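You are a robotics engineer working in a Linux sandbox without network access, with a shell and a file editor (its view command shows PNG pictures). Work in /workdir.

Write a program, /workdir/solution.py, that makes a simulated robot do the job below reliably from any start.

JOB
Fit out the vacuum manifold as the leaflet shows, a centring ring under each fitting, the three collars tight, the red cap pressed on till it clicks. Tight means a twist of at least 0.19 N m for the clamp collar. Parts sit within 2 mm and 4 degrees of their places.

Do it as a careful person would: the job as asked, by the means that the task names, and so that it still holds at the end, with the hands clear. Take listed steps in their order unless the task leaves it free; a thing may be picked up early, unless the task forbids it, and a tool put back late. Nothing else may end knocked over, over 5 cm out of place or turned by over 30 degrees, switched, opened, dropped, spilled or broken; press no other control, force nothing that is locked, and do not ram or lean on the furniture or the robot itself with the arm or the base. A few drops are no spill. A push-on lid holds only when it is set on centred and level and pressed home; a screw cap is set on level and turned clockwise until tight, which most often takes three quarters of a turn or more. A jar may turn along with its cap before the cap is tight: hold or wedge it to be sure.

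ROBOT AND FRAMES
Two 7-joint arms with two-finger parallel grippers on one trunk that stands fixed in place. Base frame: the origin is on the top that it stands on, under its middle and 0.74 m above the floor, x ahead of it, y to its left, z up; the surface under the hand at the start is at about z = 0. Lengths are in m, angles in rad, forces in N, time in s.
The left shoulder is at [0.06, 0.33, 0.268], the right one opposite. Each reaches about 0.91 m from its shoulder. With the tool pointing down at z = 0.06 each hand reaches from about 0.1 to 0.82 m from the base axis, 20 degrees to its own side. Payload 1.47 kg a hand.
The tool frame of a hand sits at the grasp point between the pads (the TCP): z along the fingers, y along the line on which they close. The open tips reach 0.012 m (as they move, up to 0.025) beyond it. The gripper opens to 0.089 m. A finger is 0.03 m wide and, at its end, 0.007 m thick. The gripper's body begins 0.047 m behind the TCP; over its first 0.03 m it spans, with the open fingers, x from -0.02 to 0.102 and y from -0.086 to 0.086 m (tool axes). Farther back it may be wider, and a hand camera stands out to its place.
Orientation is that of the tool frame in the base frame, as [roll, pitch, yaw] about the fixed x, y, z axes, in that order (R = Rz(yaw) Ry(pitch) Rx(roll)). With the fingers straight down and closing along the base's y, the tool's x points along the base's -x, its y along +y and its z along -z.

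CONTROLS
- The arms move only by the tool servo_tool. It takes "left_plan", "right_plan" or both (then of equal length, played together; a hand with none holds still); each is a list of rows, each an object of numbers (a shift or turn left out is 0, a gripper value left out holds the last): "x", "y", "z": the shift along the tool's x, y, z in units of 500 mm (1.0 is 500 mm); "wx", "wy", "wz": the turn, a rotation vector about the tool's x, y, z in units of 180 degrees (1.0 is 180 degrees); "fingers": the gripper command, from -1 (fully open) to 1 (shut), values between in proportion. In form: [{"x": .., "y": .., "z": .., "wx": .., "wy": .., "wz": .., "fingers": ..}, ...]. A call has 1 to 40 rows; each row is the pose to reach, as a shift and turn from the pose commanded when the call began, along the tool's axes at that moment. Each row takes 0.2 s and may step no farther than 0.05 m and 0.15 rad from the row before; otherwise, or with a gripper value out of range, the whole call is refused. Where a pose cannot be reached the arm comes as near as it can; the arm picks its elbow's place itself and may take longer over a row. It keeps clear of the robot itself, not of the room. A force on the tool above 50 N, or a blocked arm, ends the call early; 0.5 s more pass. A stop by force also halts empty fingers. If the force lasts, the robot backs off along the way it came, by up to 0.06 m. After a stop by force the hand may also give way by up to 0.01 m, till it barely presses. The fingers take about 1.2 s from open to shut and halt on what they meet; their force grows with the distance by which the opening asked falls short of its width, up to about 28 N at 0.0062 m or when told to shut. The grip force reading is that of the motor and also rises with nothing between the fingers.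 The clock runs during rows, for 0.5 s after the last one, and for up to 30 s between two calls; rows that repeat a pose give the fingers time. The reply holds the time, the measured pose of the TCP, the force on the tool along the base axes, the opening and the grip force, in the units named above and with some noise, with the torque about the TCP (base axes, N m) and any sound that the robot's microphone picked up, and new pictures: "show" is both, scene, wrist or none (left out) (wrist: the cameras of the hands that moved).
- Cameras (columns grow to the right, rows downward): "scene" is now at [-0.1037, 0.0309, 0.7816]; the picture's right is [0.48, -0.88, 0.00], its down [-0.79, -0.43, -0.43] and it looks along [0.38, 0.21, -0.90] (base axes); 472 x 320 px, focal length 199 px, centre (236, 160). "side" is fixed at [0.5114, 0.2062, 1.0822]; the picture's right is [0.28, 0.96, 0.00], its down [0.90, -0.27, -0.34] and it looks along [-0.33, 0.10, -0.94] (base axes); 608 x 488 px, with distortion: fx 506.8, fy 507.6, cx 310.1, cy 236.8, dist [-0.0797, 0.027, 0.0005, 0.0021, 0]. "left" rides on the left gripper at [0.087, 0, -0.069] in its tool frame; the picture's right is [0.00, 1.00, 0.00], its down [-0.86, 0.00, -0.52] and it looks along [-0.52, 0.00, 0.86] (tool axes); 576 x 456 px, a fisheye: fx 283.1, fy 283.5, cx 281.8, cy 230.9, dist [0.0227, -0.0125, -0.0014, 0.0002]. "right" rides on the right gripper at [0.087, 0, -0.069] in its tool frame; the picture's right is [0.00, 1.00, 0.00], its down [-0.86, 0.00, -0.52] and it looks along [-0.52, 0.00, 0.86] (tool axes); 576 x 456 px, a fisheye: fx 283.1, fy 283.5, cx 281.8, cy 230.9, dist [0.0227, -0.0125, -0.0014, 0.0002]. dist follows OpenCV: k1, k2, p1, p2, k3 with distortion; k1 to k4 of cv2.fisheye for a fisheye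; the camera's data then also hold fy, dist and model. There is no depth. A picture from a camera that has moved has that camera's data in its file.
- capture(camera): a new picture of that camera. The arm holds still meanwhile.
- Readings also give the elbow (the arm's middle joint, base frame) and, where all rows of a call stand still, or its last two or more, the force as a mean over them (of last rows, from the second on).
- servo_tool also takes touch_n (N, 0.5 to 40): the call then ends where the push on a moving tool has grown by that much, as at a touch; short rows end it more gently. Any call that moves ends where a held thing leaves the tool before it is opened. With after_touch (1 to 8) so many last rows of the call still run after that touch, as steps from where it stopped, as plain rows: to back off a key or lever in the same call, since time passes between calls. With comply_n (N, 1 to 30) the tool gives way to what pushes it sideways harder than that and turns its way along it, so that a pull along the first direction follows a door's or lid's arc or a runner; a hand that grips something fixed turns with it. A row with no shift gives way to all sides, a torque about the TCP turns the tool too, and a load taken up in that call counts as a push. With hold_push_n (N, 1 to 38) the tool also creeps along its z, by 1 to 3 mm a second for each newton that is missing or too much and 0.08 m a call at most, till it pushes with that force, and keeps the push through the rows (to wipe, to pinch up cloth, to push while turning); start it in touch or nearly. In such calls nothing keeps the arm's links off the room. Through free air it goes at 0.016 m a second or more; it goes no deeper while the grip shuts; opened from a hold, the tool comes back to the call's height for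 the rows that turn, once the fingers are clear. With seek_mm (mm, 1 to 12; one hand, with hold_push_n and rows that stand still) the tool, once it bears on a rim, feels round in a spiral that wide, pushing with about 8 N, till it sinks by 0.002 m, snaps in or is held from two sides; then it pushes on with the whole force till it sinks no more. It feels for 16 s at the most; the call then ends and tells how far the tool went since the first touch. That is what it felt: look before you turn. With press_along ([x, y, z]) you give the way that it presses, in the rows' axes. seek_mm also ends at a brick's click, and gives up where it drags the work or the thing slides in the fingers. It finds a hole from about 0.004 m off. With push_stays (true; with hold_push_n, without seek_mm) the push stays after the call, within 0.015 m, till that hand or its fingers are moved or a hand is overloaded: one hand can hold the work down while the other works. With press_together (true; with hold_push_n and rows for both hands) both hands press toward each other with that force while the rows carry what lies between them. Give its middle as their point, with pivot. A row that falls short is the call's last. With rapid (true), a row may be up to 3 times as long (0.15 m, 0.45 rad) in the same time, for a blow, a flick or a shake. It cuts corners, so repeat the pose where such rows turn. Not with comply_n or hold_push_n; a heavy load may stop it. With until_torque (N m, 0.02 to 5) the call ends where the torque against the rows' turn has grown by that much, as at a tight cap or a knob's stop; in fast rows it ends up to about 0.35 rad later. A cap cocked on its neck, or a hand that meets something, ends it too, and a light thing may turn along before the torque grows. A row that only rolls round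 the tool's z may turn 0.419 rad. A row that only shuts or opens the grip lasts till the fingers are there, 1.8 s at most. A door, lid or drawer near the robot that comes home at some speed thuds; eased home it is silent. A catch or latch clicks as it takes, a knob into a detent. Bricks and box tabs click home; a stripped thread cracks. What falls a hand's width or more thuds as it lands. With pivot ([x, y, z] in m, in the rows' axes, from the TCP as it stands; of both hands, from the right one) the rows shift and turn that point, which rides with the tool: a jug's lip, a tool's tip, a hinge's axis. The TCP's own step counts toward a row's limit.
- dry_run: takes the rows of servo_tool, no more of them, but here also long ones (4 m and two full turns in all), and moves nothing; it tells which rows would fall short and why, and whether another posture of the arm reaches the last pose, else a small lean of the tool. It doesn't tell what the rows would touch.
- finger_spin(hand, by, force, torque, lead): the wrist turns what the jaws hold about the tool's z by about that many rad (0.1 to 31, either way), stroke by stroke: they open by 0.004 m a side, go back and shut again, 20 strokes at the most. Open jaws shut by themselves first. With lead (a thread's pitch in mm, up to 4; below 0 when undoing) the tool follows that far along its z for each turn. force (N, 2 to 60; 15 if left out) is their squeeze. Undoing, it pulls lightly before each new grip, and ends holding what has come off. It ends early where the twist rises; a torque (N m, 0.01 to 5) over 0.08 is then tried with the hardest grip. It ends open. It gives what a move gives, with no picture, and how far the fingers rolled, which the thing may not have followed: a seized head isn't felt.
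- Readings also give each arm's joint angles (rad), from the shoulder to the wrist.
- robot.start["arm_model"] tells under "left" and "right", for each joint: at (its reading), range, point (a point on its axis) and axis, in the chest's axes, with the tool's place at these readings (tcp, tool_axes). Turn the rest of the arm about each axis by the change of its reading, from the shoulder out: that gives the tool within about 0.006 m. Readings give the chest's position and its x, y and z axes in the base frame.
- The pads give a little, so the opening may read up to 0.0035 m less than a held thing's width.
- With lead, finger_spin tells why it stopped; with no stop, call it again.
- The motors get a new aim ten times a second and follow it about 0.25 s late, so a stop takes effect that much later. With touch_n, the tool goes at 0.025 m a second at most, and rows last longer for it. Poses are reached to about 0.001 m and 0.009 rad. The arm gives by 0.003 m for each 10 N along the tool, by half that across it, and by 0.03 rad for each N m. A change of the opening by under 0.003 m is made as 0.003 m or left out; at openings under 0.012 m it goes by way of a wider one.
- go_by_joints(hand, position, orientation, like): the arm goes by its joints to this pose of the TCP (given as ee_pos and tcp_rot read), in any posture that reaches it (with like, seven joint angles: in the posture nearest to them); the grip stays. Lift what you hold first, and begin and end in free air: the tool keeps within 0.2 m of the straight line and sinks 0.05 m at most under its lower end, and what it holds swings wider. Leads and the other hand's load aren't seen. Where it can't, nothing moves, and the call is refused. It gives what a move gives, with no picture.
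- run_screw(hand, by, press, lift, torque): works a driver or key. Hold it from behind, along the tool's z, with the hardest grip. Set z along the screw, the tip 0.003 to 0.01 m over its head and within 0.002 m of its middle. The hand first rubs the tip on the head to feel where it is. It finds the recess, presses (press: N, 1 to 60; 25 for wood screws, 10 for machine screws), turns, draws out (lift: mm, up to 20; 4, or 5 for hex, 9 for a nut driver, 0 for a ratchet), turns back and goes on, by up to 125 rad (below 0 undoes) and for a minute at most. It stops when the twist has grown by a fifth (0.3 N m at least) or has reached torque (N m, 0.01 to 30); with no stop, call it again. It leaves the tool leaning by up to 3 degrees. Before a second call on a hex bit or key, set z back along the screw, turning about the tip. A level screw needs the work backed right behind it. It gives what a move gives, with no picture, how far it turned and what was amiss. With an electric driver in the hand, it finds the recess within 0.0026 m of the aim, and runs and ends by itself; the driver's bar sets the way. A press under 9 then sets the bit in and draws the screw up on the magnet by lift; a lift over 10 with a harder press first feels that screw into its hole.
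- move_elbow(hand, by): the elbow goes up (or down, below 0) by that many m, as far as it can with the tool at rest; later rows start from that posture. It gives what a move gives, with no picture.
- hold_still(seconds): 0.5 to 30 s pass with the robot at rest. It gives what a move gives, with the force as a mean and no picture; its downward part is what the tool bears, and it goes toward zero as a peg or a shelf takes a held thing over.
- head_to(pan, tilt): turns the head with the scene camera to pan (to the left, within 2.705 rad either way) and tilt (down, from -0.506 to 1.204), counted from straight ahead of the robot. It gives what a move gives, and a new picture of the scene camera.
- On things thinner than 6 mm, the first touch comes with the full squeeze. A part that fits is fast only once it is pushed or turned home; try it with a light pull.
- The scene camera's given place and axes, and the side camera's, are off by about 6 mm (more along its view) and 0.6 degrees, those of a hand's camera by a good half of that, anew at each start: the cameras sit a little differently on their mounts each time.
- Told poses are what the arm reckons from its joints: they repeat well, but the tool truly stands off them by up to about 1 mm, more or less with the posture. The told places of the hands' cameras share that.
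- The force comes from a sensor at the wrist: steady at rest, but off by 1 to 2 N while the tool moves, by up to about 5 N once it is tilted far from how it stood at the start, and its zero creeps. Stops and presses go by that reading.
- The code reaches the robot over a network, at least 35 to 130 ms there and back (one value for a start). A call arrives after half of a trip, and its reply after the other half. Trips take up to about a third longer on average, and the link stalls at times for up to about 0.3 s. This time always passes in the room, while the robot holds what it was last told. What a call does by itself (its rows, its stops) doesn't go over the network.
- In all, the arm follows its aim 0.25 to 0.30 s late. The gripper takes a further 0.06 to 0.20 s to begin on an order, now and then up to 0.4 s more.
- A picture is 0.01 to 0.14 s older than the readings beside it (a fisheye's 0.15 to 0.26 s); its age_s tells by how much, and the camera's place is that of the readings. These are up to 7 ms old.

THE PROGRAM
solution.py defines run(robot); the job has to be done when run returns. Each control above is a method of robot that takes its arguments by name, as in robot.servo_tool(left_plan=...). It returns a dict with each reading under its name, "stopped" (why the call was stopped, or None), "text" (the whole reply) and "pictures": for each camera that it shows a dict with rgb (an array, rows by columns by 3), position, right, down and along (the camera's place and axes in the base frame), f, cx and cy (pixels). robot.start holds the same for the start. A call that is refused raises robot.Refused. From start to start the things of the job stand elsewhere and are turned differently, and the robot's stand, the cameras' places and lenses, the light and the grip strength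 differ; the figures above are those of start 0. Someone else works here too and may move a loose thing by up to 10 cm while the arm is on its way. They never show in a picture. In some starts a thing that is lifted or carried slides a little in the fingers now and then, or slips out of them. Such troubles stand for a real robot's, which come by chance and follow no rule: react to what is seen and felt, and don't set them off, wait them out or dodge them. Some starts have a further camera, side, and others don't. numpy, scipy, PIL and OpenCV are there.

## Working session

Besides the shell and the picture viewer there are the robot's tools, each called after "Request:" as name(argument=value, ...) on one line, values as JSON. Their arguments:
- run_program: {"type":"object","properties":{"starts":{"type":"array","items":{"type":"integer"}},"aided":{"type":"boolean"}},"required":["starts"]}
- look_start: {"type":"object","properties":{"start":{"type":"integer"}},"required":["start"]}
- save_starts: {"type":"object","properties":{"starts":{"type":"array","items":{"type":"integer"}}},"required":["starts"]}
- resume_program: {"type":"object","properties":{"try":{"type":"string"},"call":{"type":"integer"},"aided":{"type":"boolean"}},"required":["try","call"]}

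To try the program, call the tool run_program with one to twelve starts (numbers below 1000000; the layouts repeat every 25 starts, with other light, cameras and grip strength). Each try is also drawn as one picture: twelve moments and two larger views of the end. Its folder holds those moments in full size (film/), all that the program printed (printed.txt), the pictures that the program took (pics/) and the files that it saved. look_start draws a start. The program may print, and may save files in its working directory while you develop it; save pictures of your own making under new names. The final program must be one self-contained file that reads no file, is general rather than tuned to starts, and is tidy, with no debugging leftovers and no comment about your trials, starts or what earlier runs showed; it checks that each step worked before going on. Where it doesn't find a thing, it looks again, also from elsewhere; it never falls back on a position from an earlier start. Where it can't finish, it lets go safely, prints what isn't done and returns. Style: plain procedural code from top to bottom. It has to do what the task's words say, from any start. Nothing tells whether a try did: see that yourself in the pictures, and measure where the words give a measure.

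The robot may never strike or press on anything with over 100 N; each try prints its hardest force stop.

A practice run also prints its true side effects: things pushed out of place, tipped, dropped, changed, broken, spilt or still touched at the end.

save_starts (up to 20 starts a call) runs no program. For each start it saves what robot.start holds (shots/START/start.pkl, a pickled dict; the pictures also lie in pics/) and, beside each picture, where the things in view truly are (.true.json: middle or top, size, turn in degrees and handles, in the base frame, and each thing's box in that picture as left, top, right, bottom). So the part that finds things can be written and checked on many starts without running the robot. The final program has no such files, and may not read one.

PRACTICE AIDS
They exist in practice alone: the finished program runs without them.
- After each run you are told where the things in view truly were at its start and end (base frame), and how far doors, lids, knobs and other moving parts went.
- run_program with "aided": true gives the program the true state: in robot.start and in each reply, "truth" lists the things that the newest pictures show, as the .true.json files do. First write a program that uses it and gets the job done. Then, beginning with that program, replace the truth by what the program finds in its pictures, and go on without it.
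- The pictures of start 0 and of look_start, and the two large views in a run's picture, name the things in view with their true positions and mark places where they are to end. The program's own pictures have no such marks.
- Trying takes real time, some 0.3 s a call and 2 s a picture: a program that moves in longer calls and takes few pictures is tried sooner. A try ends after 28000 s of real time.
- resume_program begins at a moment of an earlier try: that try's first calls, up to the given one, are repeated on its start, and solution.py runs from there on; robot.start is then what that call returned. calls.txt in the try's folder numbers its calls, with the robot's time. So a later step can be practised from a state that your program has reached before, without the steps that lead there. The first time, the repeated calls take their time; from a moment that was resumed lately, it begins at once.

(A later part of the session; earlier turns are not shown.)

View /workdir/v/a.png

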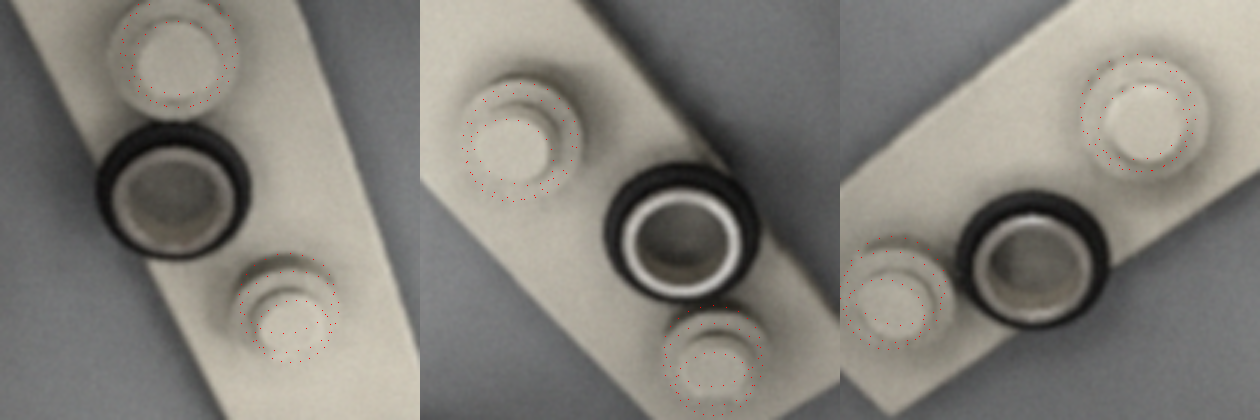

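```bash
cd /workdir && wc -l src/*.py && cat src/e_room.py
```

```text
  312 src/a_kin.py
   82 src/b_move.py
  203 src/c_see.py
  231 src/d_parts.py
  183 src/e_room.py
  240 src/f_find.py
  217 src/g_plan.py
  239 src/h_hand.py
  112 src/i_finish.py
   79 src/j_run.py
 1898 total


# ---------------------------------------------------------------- getting about

PORT_TOP = 0.074
WORK_AREA = np.array([[-0.58, -0.30], [0.58, 0.36]])
BACK_LIMIT = 0.47
CLUTTER_TOP = 0.07
SWINGS = np.linspace(-2.8, 2.8, 15)


def block(pose, low, high):
    """The six planes of a box that is given in the frame (x, y, yaw) of a thing on the table."""
    axes, origin = rot_z(pose[2]).T, pose * [1, 1, 0]
    return np.vstack([np.c_[axes, axes @ origin + high], np.c_[-axes, -(axes @ origin + low)]])


def port_place(manifold, port):
    return placed(np.array([[(port - 1) * PITCH, 0, BORE_Z]]), manifold)[0]


def part_balls(kind, foot, axis, around=6):
    """Balls (x, y, z, radius) that cover a part."""
    shape, balls = SHAPES[kind], []
    for z in np.linspace(0.006, shape.height - 0.004, 1 + int(shape.height / 0.018)):
        radius = max(r for r, top in shape.steps if top > z - 0.005)
        ring = rot_z(np.arange(around) * 2 * np.pi / around) @ [max(radius - 0.007, 0), 0, z]
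        balls.append(np.c_[foot + ring @ axes_along(axis).T, np.full(around, 0.008)])
    return np.vstack(balls)


def room_for(job, hand, without=(), cluttered=False):
    """What an arm has to keep clear of, with the other arm as a bare column; cluttered fills the table."""
    face = unit(np.cross(LEAFLET[1] - LEAFLET[0], LEAFLET[3] - LEAFLET[0])) @ rot_z(job.leaflet[2]).T
    solids = [np.vstack([block(job.leaflet, [-0.225, -0.012, -1], [0.225, 0.21, 0.275]),
                         np.append(face, face[:2] @ job.leaflet[:2] + 0.012)]),
              block(job.manifold, [-2, BACK_LIMIT, -1], [2, 2, 2]),
              block(job.manifold, [-0.156, -0.057, -1], [0.156, 0.037, 0.008])]
    if cluttered:
        solids.append(block(job.manifold, [-2, -2, -1], [2, 2, CLUTTER_TOP]))
    elif job.stand is not None:
        solids.append(block(job.stand, [-0.102, -0.03, -1], [0.102, 0.03, PEG_Z - 0.005]))
    posts = [(*port_place(job.manifold, port)[:2], 0.021, PORT_TOP) for port in range(3) if port not in without]
    capsules = [(*placed(np.array([[-0.12, 0, 0.036], [0.12, 0, 0.036]]), job.manifold), 0.021)]
    for part in job.parts:
        shape = SHAPES[part.kind]
        if part.foot is None or part in without:
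            continue
        if part.axis[2] < 0.9:
            capsules += [(ball[:3], ball[:3], ball[3]) for ball in part_balls(part.kind, part.foot, part.axis)]
        else:
            posts += [(*part.foot[:2], radius, part.foot[2] + top) for radius, top in shape.steps]
    column = SHOULDER[OTHER[hand]] + np.arange(-0.2, 0.61, 0.05)[:, None] * UP
    return {"posts": posts, "capsules": capsules, "solids": solids, "other arm": (column, np.where(column[:, 2] < 0.2, 0.03, 0.065))}


def beside_other_arm(job, hand, room):
    centres, radii, _ = body_balls(OTHER[hand], reading(job, OTHER[hand], "joint angles"), reading(job, OTHER[hand], "width"))
    return {**room, "other arm": (centres[0], radii)}


def ranked_postures(job, hand, pose, room, width, load=None, margin=0.004):
    """Postures for a tool pose that keep a margin to everything, the best first, with their costs."""
    joints = postures(hand, *pose, count=60)
    costs = awkwardness(joints) + 0.02 * norm(joints - reading(job, hand, "joint angles")) ** 2
    costs = costs + sum(3 * np.exp(-(norm(joints - failed) / 0.6) ** 2) for failed in job.shunned)
    joints, costs = joints[np.argsort(costs)[:40]], np.sort(costs)[:40]
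    if not len(joints) or clearance(hand, joints[:1], room, width, load, hand_only=True)[0] < margin:
        return joints[:0], costs[:0]
    gaps = clearance(hand, joints, room, width, load)
    costs = costs + 60 * np.maximum(0, 0.02 - gaps)
    ranks = [k for k in np.argsort(costs) if gaps[k] >= margin]
    return joints[ranks], costs[ranks]


def drive(job, hand, goal):
    """Take an arm to a posture on a free way; where none is found, it first goes back the way it came."""
    room = beside_other_arm(job, hand, room_for(job, hand, cluttered=True))
    body = (room, reading(job, hand, "width"), job.grip[hand] and job.grip[hand].balls, job.rng)
    way = [reading(job, hand, "joint angles")]
    path = joint_path(hand, way[0], goal, *body)
    if path is None and job.trail[hand]:
        for earlier in job.trail[hand][-2::-1]:
            way += joint_path(hand, way[-1], earlier, *body) or []
        path = joint_path(hand, way[-1], goal, *body)
        note("<<retrace", path is not None, ">>")
    if path is None:
        raise Setback(f"no free way for the {hand} arm")
    job.trail[hand] = way + path
    for start, end in zip(way + path, (way + path)[1:]):
        go_by_joints(job, hand, start, end)


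def parked_choice(job, hand, needed):
    """The upright posture of an arm that leaves most room for these postures of the other, and that room."""
    now = reading(job, hand, "joint angles")
    choices = np.tile(PARKED, (len(SWINGS) + 1, 1))
    choices[:, 0], choices[:, 6] = np.append(now[0], SWINGS), now[6] if job.parked[hand] else now[6] / 2
    centres, radii, _ = body_balls(OTHER[hand], needed, FULL_WIDTH)
    room = room_for(job, hand)
    room["other arm"] = (centres.reshape(-1, 3), np.tile(radii, len(centres)))
    gaps = clearance(hand, choices, room, FULL_WIDTH)
    best = np.argmax(np.minimum(gaps, 0.025) - 0.001 * np.abs(choices[:, 0] - now[0]))
    return choices[best], gaps[best]


def park(job, hand, needed=()):
    """Stand an arm upright, swung away from where the other arm is and needs to go."""
    joints, gap = parked_choice(job, hand, np.vstack([reading(job, OTHER[hand], "joint angles"), *needed]))
    if gap < 0:
        joints, _ = parked_choice(job, hand, needed)
        park(job, OTHER[hand], [joints])
    if norm(joints - reading(job, hand, "joint angles")) > 0.1:
        drive(job, hand, joints)
    job.parked[hand] = True


def travel(job, hand, goal, later=()):
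    job.last_goal = goal
    park(job, OTHER[hand], [goal, *later])
    job.parked[hand] = False
    drive(job, hand, goal)


def viewpoint(job, hand, target, distance, yaws, slant):
    """The cheapest posture from which the hand's camera has a free look at a point, with its cost."""
    room = room_for(job, hand, cluttered=True)
    best = (np.inf, None)
    for yaw in yaws:
        axes = pointing_down(yaw)
        eye = target - distance * axes @ [-np.sin(slant), 0, np.cos(slant)]
        sight = np.linspace(target + 0.03 * unit(eye - target), eye, 25)
        if min(gap_to_trunk(sight[1:]).min() - 0.01, gap_to_things(sight, {**room, "posts": [], "solids": room["solids"][:1]}).min()) < 0:
            continue
        joints, costs = ranked_postures(job, hand, (eye - axes @ CAMERA_AT, axes), room, FULL_WIDTH, margin=0.015)
        if len(joints) and costs[0] < best[0] and parked_choice(job, OTHER[hand], joints[:1])[1] > 0.005:
            best = (costs[0], joints[0])
    return best


def look_from(job, hand, joints):
    """The hand's picture from a posture, or None if the arm does not get there."""
    try:
        travel(job, hand, joints)
    except Setback:
        note("<<no view>>")
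        job.shunned.append(joints)
        return None
    if reading(job, hand, "width") < FULL_WIDTH - 0.005:
        set_opening(job, hand, FULL_WIDTH)
    return look(job, hand)


def calibrate(job, hand):
    """Look at the bores from all sides, and from that find how the camera sits and where the manifold is."""
    middle = port_place(job.manifold, 1)
    stations = [viewpoint(job, hand, middle, distance, yaw + np.array([-0.25, 0, 0.25]), slant)[1]
                for yaw, (distance, slant) in zip(np.arange(8) * np.pi / 4, itertools.cycle([(0.16, 0.5), (0.27, 0.3)]))]
    stations = sorted((joints for joints in stations if joints is not None), key=lambda joints: joints[6])
    views = list(filter(None, (look_from(job, hand, joints) for joints in stations)))
    solve_mount(job, hand, views)
    return views


def solve_mount(job, hand, views):
    guess = np.concatenate([job.mount_error[hand], job.manifold])

    def misses(values):
        pixels = [project(remounted(view, values[:6]), port_place(values[6:], port)) - pixel for view, port, pixel in seen]
        return np.concatenate(pixels + [values[:6] / [0.01, 0.01, 0.01, 0.02, 0.02, 0.02]])

    for reach in (0.028, 0.004, 0.002):
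        seen = []
        for view, port in itertools.product(views, range(3)):
            score, centre = fit_outline(remounted(view, guess[:6]), "port", port_place(guess[6:], port), reach=reach)
            if score > 0.4:
                seen.append((view, port, project(view, centre)))
        if len(seen) < 8:
            raise Setback(f"the {hand} camera does not make out the ports")
        guess = least_squares(misses, guess, loss="cauchy", f_scale=max(0.5, reach * 150), x_scale=0.001).x
    if np.median(np.abs(misses(guess))) > 0.8:
        raise Setback(f"the {hand} camera's views of the ports disagree")
    job.mount_error[hand], job.manifold, job.manifold_for[hand] = guess[:6], guess[6:], guess[6:]
```

```bash
cd /workdir && cat src/f_find.py
```

```text
# ---------------------------------------------------------------- finding the parts

KIT = ["collar"] * 3 + ["gauge", "valve", "cap"] + ["ring"] * 3 + ["nozzle"]
# The least clue and the least match of the outline with which a part counts as found.
LEAST = {"ring": (0.3, 0.38), "gauge": (0.25, 0.25), "valve": (0.2, 0.25), "nozzle": (0.03, 0.26),
         "collar": (0.45, 0.28), "cap": (0.45, 0.3)}
GRID_STEP = 0.003


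class Part:
    """A part's kind, the middle of its foot (None while it is held or lost), its axis, and the port it sits on."""

    def __init__(self, kind):
        self.kind, self.foot, self.axis, self.port = kind, None, UP, None
        self.fallen = self.fast = False


def work_grid(job, step=GRID_STEP, wider=0.0):
    lines = (np.arange(low, high, step) for low, high in (WORK_AREA + [[-wider, 0], [wider, wider]]).T)
    cells = np.stack(np.meshgrid(*lines, 0.0, indexing="ij"), -1)[:, :, 0]
    return placed(cells.reshape(-1, 3), job.manifold).reshape(cells.shape)


def free_table(job, points, without=(), height=0.007):
    """How far places on the table are from the furniture, the robot's trunk and the known parts."""
    room = room_for(job, "left", list(without) + [0, 1, 2] + [part for part in job.parts if part.port is not None])
    room["solids"] = room["solids"][:3]
    points = points * [1, 1, 0] + height * UP
    return np.minimum(gap_to_things(points, room), gap_to_trunk(points))


def best_apart(found):
    found.sort(key=lambda sighting: -sighting[0])
    return [(match, foot) for k, (match, foot) in enumerate(found) if all(norm(foot - better) > 0.03 for _, better in found[:k])]


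def sightings(job, views, kind, grid, without=()):
    """Places (match, foot) on a grid where pictures may show a standing part of this kind, the likeliest first."""
    free = free_table(job, grid, without) > SHAPES[kind].radius - 0.006
    found = []
    for level in (PEG_Z, 0.0) if kind == "ring" else (0.0,):
        clues = clue_map(views, kind, grid + (level + CLUES[kind][1]) * UP, GRID_STEP) * free
        cells = peaks(clues * (clues > LEAST[kind][0]), 7, 20 if kind == "nozzle" else 5)
        found += [confirm(views, kind, foot + level * UP, reach=0.012) for foot in grid[cells]]
    return best_apart(found)


def fallen_sightings(job, views, kind, grid, promise):
    """Places (match, middle) where pictures may show a part of this kind in any pose, the likeliest first."""
    views, free = [mask_parts(job, view) for view in views], free_table(job, grid, height=0.012) > 0.004
    if job.stand is not None and kind == "nozzle":
        free = free * np.where(gap_to_capsule(grid, *placed(PEGS, job.stand), 0.025) < 0, 0.4, 1)
    clues = np.max([clue_map(views, kind, grid + height * UP, GRID_STEP) for height in (0.016, CLUES[kind][1])], 0)
    found = []
    for spot in grid[peaks(clues * free * (clues > 0.35 * LEAST[kind][0]) * promise ** 0.25, 11, 8 if kind == "nozzle" else 3)]:
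        view = max(views, key=lambda view: weight_of(view, spot + 0.02 * UP))
        match, foot, axis = pose_in([view], kind, spot, 0.04)
        match *= min(1.0, share_shown(view, kind, foot, axis) / 0.6)
        fits = colour_fits([view], kind, foot, axis)
        found.append((match, (foot + axis * SHAPES[kind].height / 2) * [1, 1, 0]) if fits else (0.75 * match, spot))
    return best_apart(found)


def note_stand(job):
    rings = np.array([part.foot for part in job.parts if part.kind == "ring" and part.foot[2] > 0.01])
    if len(rings) == 3:
        along = np.linalg.svd(rings - rings.mean(0))[2][0]
        job.stand = np.append(rings.mean(0)[:2], np.arctan2(along[1], along[0]))


def look_at(job, target, distance, yaws=YAWS[::2], slants=(0.3, 0.7)):
    """A picture of a place from whichever hand gets there best, or None."""
    options = []
    for rank, (stretch, slant) in enumerate(itertools.product((1.0, 1.35), slants)):
        if min([np.inf] + [option[0] for option in options]) > 3 + rank:
            for hand in HANDS:
                cost, joints = viewpoint(job, hand, target, stretch * distance, yaws, slant)
                options.append((cost + rank, hand, joints))
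    _, hand, joints = min(options, key=lambda option: option[0])
    view = None if joints is None else look_from(job, hand, joints)
    return view and mask_furniture(job, view)


def mask_parts(job, view):
    """Blank out the loose parts whose places are known."""
    balls = [part_balls(part.kind, part.foot, part.axis, around=12) for part in job.parts if part.foot is not None and part.port is None]
    return hidden_by(view, np.vstack(balls) + [0, 0, 0, 0.001], 0.025) if balls else view


def look_round(job, spot, earlier):
    """A close picture of a spot from a side well away from those of earlier pictures, or None."""
    apart = np.min([np.full(len(YAWS), np.pi)] + [np.abs(wrap(YAWS - np.arctan2(*(spot - view.place)[1::-1]))) for view in earlier], 0)
    for (distance, slants), least in itertools.product(((0.19, (0.45, 0.2)), (0.24, (0.7, 0.45))), (2.2, 1.3, 0.7)):
        view = look_at(job, spot, distance, YAWS[apart > least][::2], slants)
        if view:
            return mask_parts(job, view)
    return None


def inspect(job, part, spot):
    """Fit a part near a spot in two close pictures, and take it as found if a third one bears that out."""
    kind, least, views = part.kind, LEAST[part.kind][1], []
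    for _ in range(2):
        views += filter(None, [look_round(job, spot + 0.01 * UP, views)])
    if not views:
        return
    match, foot, axis = pose_in(views, kind, spot, 0.04)
    note("inspect %.2f/%d" % (match, len(views)), 1000 * foot, 10 * axis)
    middle = foot + axis * SHAPES[kind].height / 2
    possible = foot[2] > rest_height(kind, axis) - 0.008 and free_table(job, middle, height=middle[2]) > 0
    if match < 0.85 * least or not possible or not colour_fits(views, kind, foot, axis):
        return
    witness = look_round(job, middle, views)
    if witness and share_shown(witness, kind, foot, axis) > 0.5:
        note("witness %.2f" % fit_outline(witness, kind, foot, axis, reach=0.004)[0])
        if fit_outline(witness, kind, foot, axis, reach=0.004)[0] < 0.7 * least:
            return
        match, foot, axis = best_pose(views + [witness], kind, [(middle, axis)])
    else:
        least += 0.05
    if kind in ("cap", "collar") and abs(axis[2]) < 0.5 and axis @ part.axis < -0.8:
        foot, axis = turned_over(kind, foot, axis)  # it was laid down the other way round
    raised = foot[2] - rest_height(kind, axis)
    note("%.2f %.1f" % (match, 1000 * raised))
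    if match > least and raised > -0.005:
        part.foot, part.axis, part.fallen = foot - raised * (raised < 0.0025) * UP, axis, False


def lost_parts(job):
    return [part for part in job.parts if part.foot is None]


def take_stock(job, views, grid, promise, thorough):
    """Accept the missing parts that pictures show well; gives (part, spot) for those that need a closer look."""
    hunches = []
    for kind in dict.fromkeys(part.kind for part in lost_parts(job)):
        lost = [part for part in lost_parts(job) if part.kind == kind]
        if thorough or any(part.fallen for part in lost):
            hunches += [(lost[0], spot) for match, spot in fallen_sightings(job, views, kind, grid, promise) if match > 0.2]
            continue
        for match, foot in sightings(job, views, kind, grid):
            if lost and match > LEAST[kind][1] and max(weight_of(view, foot + 0.02 * UP) for view in views) > 0.35:
                lost[0].axis, lost.pop(0).foot = UP, foot
            elif lost and match > 0.17:
                hunches.append((lost[0], foot * [1, 1, 0]))
    return hunches


def search(job, views, near=None):
    """Look about till no part is missing: near a place at first, if one is given, or else over the whole table."""
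    if near is not None and port_under(job, near) is not None:
        for part in lost_parts(job):
            inspect(job, part, np.append(port_place(job.manifold, port_under(job, near))[:2], SEAT_Z[part.kind]))
        if not lost_parts(job):
            return
    grid = work_grid(job, wider=0.0 if near is None else 0.08)
    promise = 1.0 if near is None else 0.03 + np.exp(-(norm(grid - near * [1, 1, 0]) / 0.12) ** 2)
    promise = promise * (free_table(job, grid, height=0.012) > 0.004)
    followed = []
    for count in range(20):
        seen = sum((weight_of(view, grid + 0.02 * UP) for view in views), np.zeros(grid.shape[:2]))
        need = ring_mean(promise * np.exp(-seen / 0.4), 0, 0.05, GRID_STEP) * (promise > 0)
        if views and (near is not None or count > 5 or need.max() < 0.5):
            hunches = take_stock(job, views, grid, promise, count > 10)
            for part, spot in [hunch for hunch in hunches if all(norm(hunch[1] - old) > 0.025 for old in followed)][:2]:
                if part.foot is None:
                    followed.append(spot)
                    inspect(job, part, spot)
            if not lost_parts(job):
                return
        target = grid[np.unravel_index(need.argmax(), need.shape)]
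        promise = promise * (1 - 0.9 * np.exp(-(norm(grid - target) / 0.06) ** 2))
        views = views + list(filter(None, [look_at(job, target, 0.3)]))
    raise Missing("not found: " + ", ".join(part.kind for part in lost_parts(job)))


def refit(view, part):
    """Fit a part again in a close picture, also at other heights or upside down; gives the match, foot and axis."""
    match, foot = fit_outline(view, part.kind, part.foot, part.axis, reach=0.012)
    best = (match, foot, part.axis)
    if part.kind == "ring" and part.axis[2] == 1 and part.foot[2] < 0.03:
        for level in (0.0, PEG_Z):
            match, foot = fit_outline(view, "ring", np.append(part.foot[:2], level), reach=0.018)
            best = (match, foot, UP) if match > best[0] + 0.03 else best
    if part.kind in ("cap", "collar") and abs(part.axis[2]) == 1:
        middle = foot + part.axis * SHAPES[part.kind].height / 2
        shifts = level_grid((0, 0), 0.0016, 0.0004).reshape(-1, 3)
        upright, inverted = (evidence(view, part.kind, middle, axis, shifts).max() for axis in (UP, -UP))
        axis = -UP if inverted > 1.25 * max(upright, 1) else UP
        best = (match, middle - axis * SHAPES[part.kind].height / 2, axis)
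    elif part.kind == "cap" and shows_mouth(view, foot, part.axis):
        best = (match, *turned_over("cap", foot, part.axis))
    return best


def recheck(job, view, target):
    """Find a part and its neighbours again in a close picture; True if all still stand as they stood."""
    loose = [part for part in job.parts if part.port is None]
    before = {part: part.foot for part in loose}
    unsure = [part for part in loose if part is not target
              and fit_outline(view, part.kind, part.foot, part.axis)[0] < 0.75 * LEAST[part.kind][1]]
    match, foot, axis = refit(view, target)
    note("hover %.2f" % match, 1000 * (foot - target.foot))
    if match > 0.85 * LEAST[target.kind][1]:
        target.foot, target.axis = foot, axis
    else:
        target.foot = None
    grid = level_grid(before[target], 0.13, GRID_STEP)
    for kind in dict.fromkeys(part.kind for part in unsure):
        for match, foot in sightings(job, [view], kind, grid, unsure):
            movers = [part for part in unsure if part.kind == kind and norm(part.foot - foot) < 0.13]
            if movers and match > LEAST[kind][1] + 0.06 and (target.foot is not None or kind != target.kind):
                part = min(movers, key=lambda mover: norm(mover.foot - foot))
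                part.foot, part.axis = foot, UP
                unsure.remove(part)
    if target.foot is None:
        search(job, [view], before[target])
        return False
    return all(norm(part.foot - before[part]) < 0.007 for part in loose)


def find_furniture(job):
    """Find the manifold and the leaflet with the head's camera, turning the head and the arms if need be."""
    pan, tilt = job.state["head pan, tilt"]
    views = []
    for more_pan, swing in itertools.product((0.0, -0.5, 0.5), (0.0, 0.9)):
        if views:
            order(job, "head_to", pan=float(pan + more_pan), tilt=float(tilt))
            for hand in HANDS if swing else ():
                joints = reading(job, hand, "joint angles")
                go_by_joints(job, hand, joints, np.append(joints[0] - swing * np.sign(joints[0]), joints[1:]))
        views.append(look(job, "scene"))
        sure, job.manifold = max(map(find_manifold, views), key=lambda found: found[0])
        if sure > 0.9:
            sure, job.leaflet = max((find_leaflet([view], job.manifold) for view in views), key=lambda found: found[0])
            if sure > 0.45:
                return
    raise Setback("the manifold and the leaflet were not found")
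```

```bash
cd /workdir && cat src/g_plan.py
```

```text
# ---------------------------------------------------------------- planning a transfer

# How each part is taken: height of the finger tips over its foot, its width there, and where to hold it when it lies.
HOLD = {"ring": (0.002, 0.035, 0.005), "gauge": (0.036, 0.030, 0.05), "valve": (0.035, 0.0267, 0.046),
        "nozzle": (0.010, 0.0245, 0.026), "collar": (0.009, 0.0534, 0.016), "cap": (0.005, 0.021, 0.016)}
# Height of each part's foot when it is let go on a port.
SEAT_Z = {"ring": 0.072, "gauge": 0.078, "valve": 0.078, "nozzle": 0.078, "collar": 0.0735, "cap": 0.1155}
FITTINGS = ("gauge", "valve", "nozzle")
LEANS = (0.0, 0.25, -0.25, 0.5, -0.5, 0.8, -0.8)
LEAN_RANGE = (-0.55, 1.15)
PUSH_LENGTH = 0.08
# How far from upright a part may be let go and still drop on to its foot.
RIGHTS_ITSELF = {"ring": 1.0, "gauge": 0.3, "valve": 0.35, "nozzle": 0.45, "collar": 0.7, "cap": 0.4}


def on_its_head(part):
    return part.axis[2] < -0.66


def hold_of(part):
    """A part's width between the fingers, and how far over its foot they take it; a fitting on its head goes by its flange."""
    if not on_its_head(part):
        return HOLD[part.kind][1:]
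    return 2 * SHAPES[part.kind].radius, 0.002 if part.kind in FITTINGS else SHAPES[part.kind].height / 2


def grip_at(part, foot, axis, lean):
    """A part in the hand: its foot, axis and covering balls in the tool's frame, and the lean to set it down with."""
    return SimpleNamespace(part=part, foot=foot, axis=axis, lean=lean, width=hold_of(part)[0],
                           balls=part_balls(part.kind, foot, axis))


def usual_grip(part, lean):
    height, width, _ = HOLD[part.kind]
    axis = UP @ pointing_down(0, lean)
    return grip_at(part, tip_reach(width) * UP - (height + 0.009 * abs(np.sin(lean))) * axis, axis, lean)


def way_out(job, hand, pose, shifts, room, width, load):
    """The best posture for a pose from which the tool can go straight by one of some shifts."""
    joints, costs = (found[:4] for found in ranked_postures(job, hand, pose, room, width, margin=job.margin))
    for shift in shifts if len(joints) else ():
        passed, reached = follow(hand, joints, pose[0] + shift, pose[1])
        gaps = clearance(hand, passed.reshape(-1, 7), room, width, load).reshape(len(passed), -1)
        for k in np.flatnonzero(reached & (gaps.min(0) > job.margin - 0.002) & (gaps[-1] > 0.008)):
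            return SimpleNamespace(cost=costs[k] + 40 * np.maximum(0, 0.02 - gaps[:, k]).mean(), hand=hand, axes=pose[1],
                                   shift=shift, near=joints[k], above=passed[-1, k])
    return None


def best_way(job, hand, grip, foot, attitudes, rise, without, taking):
    """The best way for a hand, in one of some attitudes, to take a part whose foot is here or to set it here."""
    room, ways = room_for(job, hand, without), []
    for axes in attitudes:
        shifts = [axes[:, 2] * rise / axes[2, 2], rise * UP] if taking and -0.99 < axes[2, 2] < -0.6 else [rise * UP]
        ways.append(way_out(job, hand, (foot - axes @ grip.foot, axes), shifts, room, grip.width + job.slack,
                            grip.balls if taking else None))
    ways = [way for way in ways if way and clearance(hand, way.near, room, grip.width, hand_only=True)[0] > -0.001]
    for way in sorted(ways, key=lambda way: way.cost)[:6]:
        if parked_choice(job, OTHER[hand], [way.near, way.above])[1] > 0.003:
            way.grip, way.foot = grip, foot
            return way
    return None


def stack_on(job, port):
    return [part for part in job.parts if part.port == port]


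def stack_top(job, port):
    return max([PORT_TOP] + [part.foot[2] + SHAPES[part.kind].height for part in stack_on(job, port)])


def port_under(job, foot):
    return next((port for port in range(3) if norm((foot - port_place(job.manifold, port))[:2]) < 0.02 and foot[2] > 0.05), None)


def way_over_port(job, hand, grip, foot, attitudes, port):
    without = [port, grip.part] + [part for part in stack_on(job, port) if grip.part.kind != "collar" or part.kind == "ring"]
    return best_way(job, hand, grip, foot, attitudes, max(max(stack_top(job, port) + 0.05, 0.165) - foot[2], 0.06), without, False)


def way_to_port(job, hand, grip, port):
    foot = np.append(port_place(job.manifold, port)[:2], SEAT_Z[grip.part.kind])
    return way_over_port(job, hand, grip, foot, pointing_down(YAWS, grip.lean), port)


def way_to_part(job, hand, grip, attitudes):
    part = grip.part
    if port_under(job, part.foot) is not None:
        return way_over_port(job, hand, grip, part.foot, attitudes, port_under(job, part.foot))
    lowest = part.foot[2] - rest_height(part.kind, part.axis)
    return best_way(job, hand, grip, part.foot, attitudes, max(0.1 - lowest, 0.08), [part], True)


def near_edge(job, points):
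    """How far places are outside the middle of the table, where a part can roll a little without falling off."""
    x, y, _ = ((points - job.manifold * [1, 1, 0]) @ rot_z(job.manifold[2])).T
    return np.max([np.abs(x) - 0.42, -0.15 - y, y - 0.3, 0 * x], 0)


def finger_depth(axes, width):
    """How far the fingers reach down under the TCP."""
    balls = hand_balls(width)
    return (balls[:, 3] - balls[:, :3] @ axes[2]).max()


def way_to_table(job, hand, grip, near):
    """A way to set a held part down on a free stretch of the table."""
    spots = work_grid(job, 0.04)[4:-3, 2:-2].reshape(-1, 3)
    room = np.minimum(free_table(job, spots, [grip.part]), 0.11)
    ranks = np.argsort(norm(spots - near * [1, 1, 0]) - 8 * room + 5 * near_edge(job, spots) + (spots[:, 0] < 0.15))
    axes = pointing_down(0, grip.lean)
    height = max(rest_height(grip.part.kind, axes @ grip.axis), axes[2] @ grip.foot + finger_depth(axes, grip.width)) + 0.003
    for spot in spots[ranks[room[ranks] > 0.045][:24:3]]:
        way = best_way(job, hand, grip, spot + height * UP, pointing_down(YAWS[::2], grip.lean), 0.11, [grip.part], False)
        if way and way.cost < 6:
            return way
    return None


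def plan_transfer(job, part, port):
    """The ways to a standing part and on to its port, with the hand and lean that suit both best."""
    best = (np.inf, None)
    for lean, hand in itertools.product(LEANS, HANDS):
        toll, grip = abs(lean) * (24 if part.kind == "ring" else 12), usual_grip(part, lean)
        way = toll < best[0] and way_to_part(job, hand, grip, pointing_down(YAWS, lean))
        if way and toll + way.cost < best[0]:
            onward = way_to_port(job, hand, grip, port)
            if onward and toll + way.cost + onward.cost < best[0]:
                best = (toll + way.cost + onward.cost, (way, onward))
    return best[1]


def flange_in_the_way(grip):
    """Whether the fingers would close on a fitting's flange instead of its body."""
    if SHAPES[grip.part.kind].radius < grip.width / 2 + 0.002:
        return False
    chord = grip.foot + 0.005 * grip.axis + np.linspace(-0.016, 0.016, 9)[:, None] * np.cross(grip.axis, [0, 1, 0])
    return ((np.abs(chord[:, 0]) < 0.016) & (chord[:, 2] < tip_reach(grip.width) + 0.001)).any()


def righting_grips(job, part):
    """(cost, grip, tool axes) for the holds on a part in any pose; those that let it be stood up cost least."""
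    tilt, direction = np.arccos(part.axis[2]), np.arctan2(part.axis[1], part.axis[0])
    width, along = hold_of(part)
    height = rest_height(part.kind, part.axis) + along * part.axis[2]
    for side, lean in itertools.product((1, -1), (0.0, 0.25, -0.25, -0.45, -0.6, 0.6, 0.9, 1.1)):
        slant = wrap(lean - side * tilt)
        later = np.clip(slant, *LEAN_RANGE)
        if abs(slant - later) < RIGHTS_ITSELF[part.kind]:
            toll = 3 * abs(slant - later) / RIGHTS_ITSELF[part.kind]
        elif on_its_head(part) and abs(slant - later) < 1.85:
            later, toll = slant - np.sign(slant) * max(abs(slant - later), np.pi / 2), 8 * max(abs(slant - later) - np.pi / 2, 0)
        else:
            later, toll = np.clip(lean, *LEAN_RANGE), 12
        axis = UP @ pointing_down(0, slant)
        attitudes = rot_z(direction) @ rot_y(tilt) @ pointing_down(YAWS, slant)
        for axes, offset in itertools.product(attitudes, (0.0, 0.008, -0.008)):
            sag = 0.013 * abs(axes[2, 0]) + offset * axes[2, 0] + abs(axes[2, 1]) * ((width + job.slack) / 2 + 0.003)
            deepest = min(0.008, (height - 0.002 - sag) / max(-axes[2, 2], 0.01))
            for depth in (deepest, deepest - 0.005) if axes[2, 2] < -0.4 and abs(axes[2, 1]) < 0.52 else ():
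                grip = grip_at(part, [offset, 0, tip_reach(width) - depth] - along * axis, axis, later)
                if depth > -0.002 and not flange_in_the_way(grip):
                    yield toll + 3.3 * norm(axes[2, :2]) + 5 * abs(axes[2, 1]) + 250 * abs(offset) + 300 * (0.008 - depth), grip, axes


def plan_righting(job, part):
    """The ways to take a part in any pose and to set it on the table, as far upright as one turn allows."""
    best, onwards = (np.inf, None), {}
    for (toll, grip, axes), hand in itertools.product(sorted(righting_grips(job, part), key=lambda option: option[0]), HANDS):
        way = toll + 1.5 < best[0] and onwards.get((hand, grip.lean), True) and way_to_part(job, hand, grip, [axes])
        if way and toll + way.cost < best[0]:
            onward = onwards[hand, grip.lean] = way_to_table(job, hand, grip, part.foot)
            best = (toll + way.cost, (way, onward)) if onward else best
    return best[1]


def plan_move(job, part, port):
    """The ways for a part's next move and whether that ends on its port; a tight squeeze is the last resort."""
    for job.margin, job.slack in ((0.004, 0.016), (0.001, 0.009)):
        ways = plan_transfer(job, part, port) if part.axis[2] == 1 and port is not None else None
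        if ways:
            return *ways, True
        ways = plan_righting(job, part)
        if ways:
            return *ways, False
    return None


def plan_push(job, part):
    """A way for the shut fingers to come down behind a part and push it out of a corner, by way.push."""
    balls, tips, options = part_balls(part.kind, part.foot, part.axis, around=12), tip_reach(0) * UP, []
    middle = balls[:, :3].mean(0) * [1, 1, 0]
    leans = [np.eye(3)] + [from_rotvec(lean * rot_z(yaw)[:, 0]) for lean in (0.3, 0.6) for yaw in YAWS[::3]]
    for yaw in YAWS:
        ahead = rot_z(yaw)[:, 0]
        track = middle + np.linspace(0, PUSH_LENGTH, 9)[:, None] * ahead
        gaps, edge = free_table(job, track, [part], 0.012), near_edge(job, track)
        if gaps.min() > min(gaps[0], SHAPES[part.kind].radius + 0.005) - 0.002 and edge[-1] < edge[0] + 0.01:
            for lean, quarter in itertools.product(leans, range(4)):
                axes = lean @ pointing_down(yaw + quarter * np.pi / 2)
                behind = ((middle - balls[:, :3]) @ ahead).max() + (0.022 if quarter % 2 else 0.03)
                place = (middle - behind * ahead - axes @ tips) * [1, 1, 0] + (finger_depth(axes, 0) + 0.003) * UP
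                cost = norm(axes[2, :2]) - 0.5 * (quarter % 2) + abs(np.cross(ahead, part.axis)[2]) - 30 * min(gaps[-1], 0.1)
                options.append((cost, len(options), place, axes, ahead))
    for (_, _, place, axes, ahead), hand in itertools.product(sorted(options), HANDS):
        way = way_out(job, hand, (place, axes), [axes[:, 2] * 0.1 / axes[2, 2], 0.1 * UP], room_for(job, hand), 0.0, None)
        if way:
            way.place, way.push = place, (PUSH_LENGTH + 0.008) * ahead
            passed, reached = follow(hand, way.near, place + way.push, axes)
            if (reached[0] and clearance(hand, passed[:, 0], room_for(job, hand, [part]), 0.0).min() > job.margin
                    and parked_choice(job, OTHER[hand], [way.near, way.above, passed[-1, 0]])[1] > 0.003):
                return way
    return None
```

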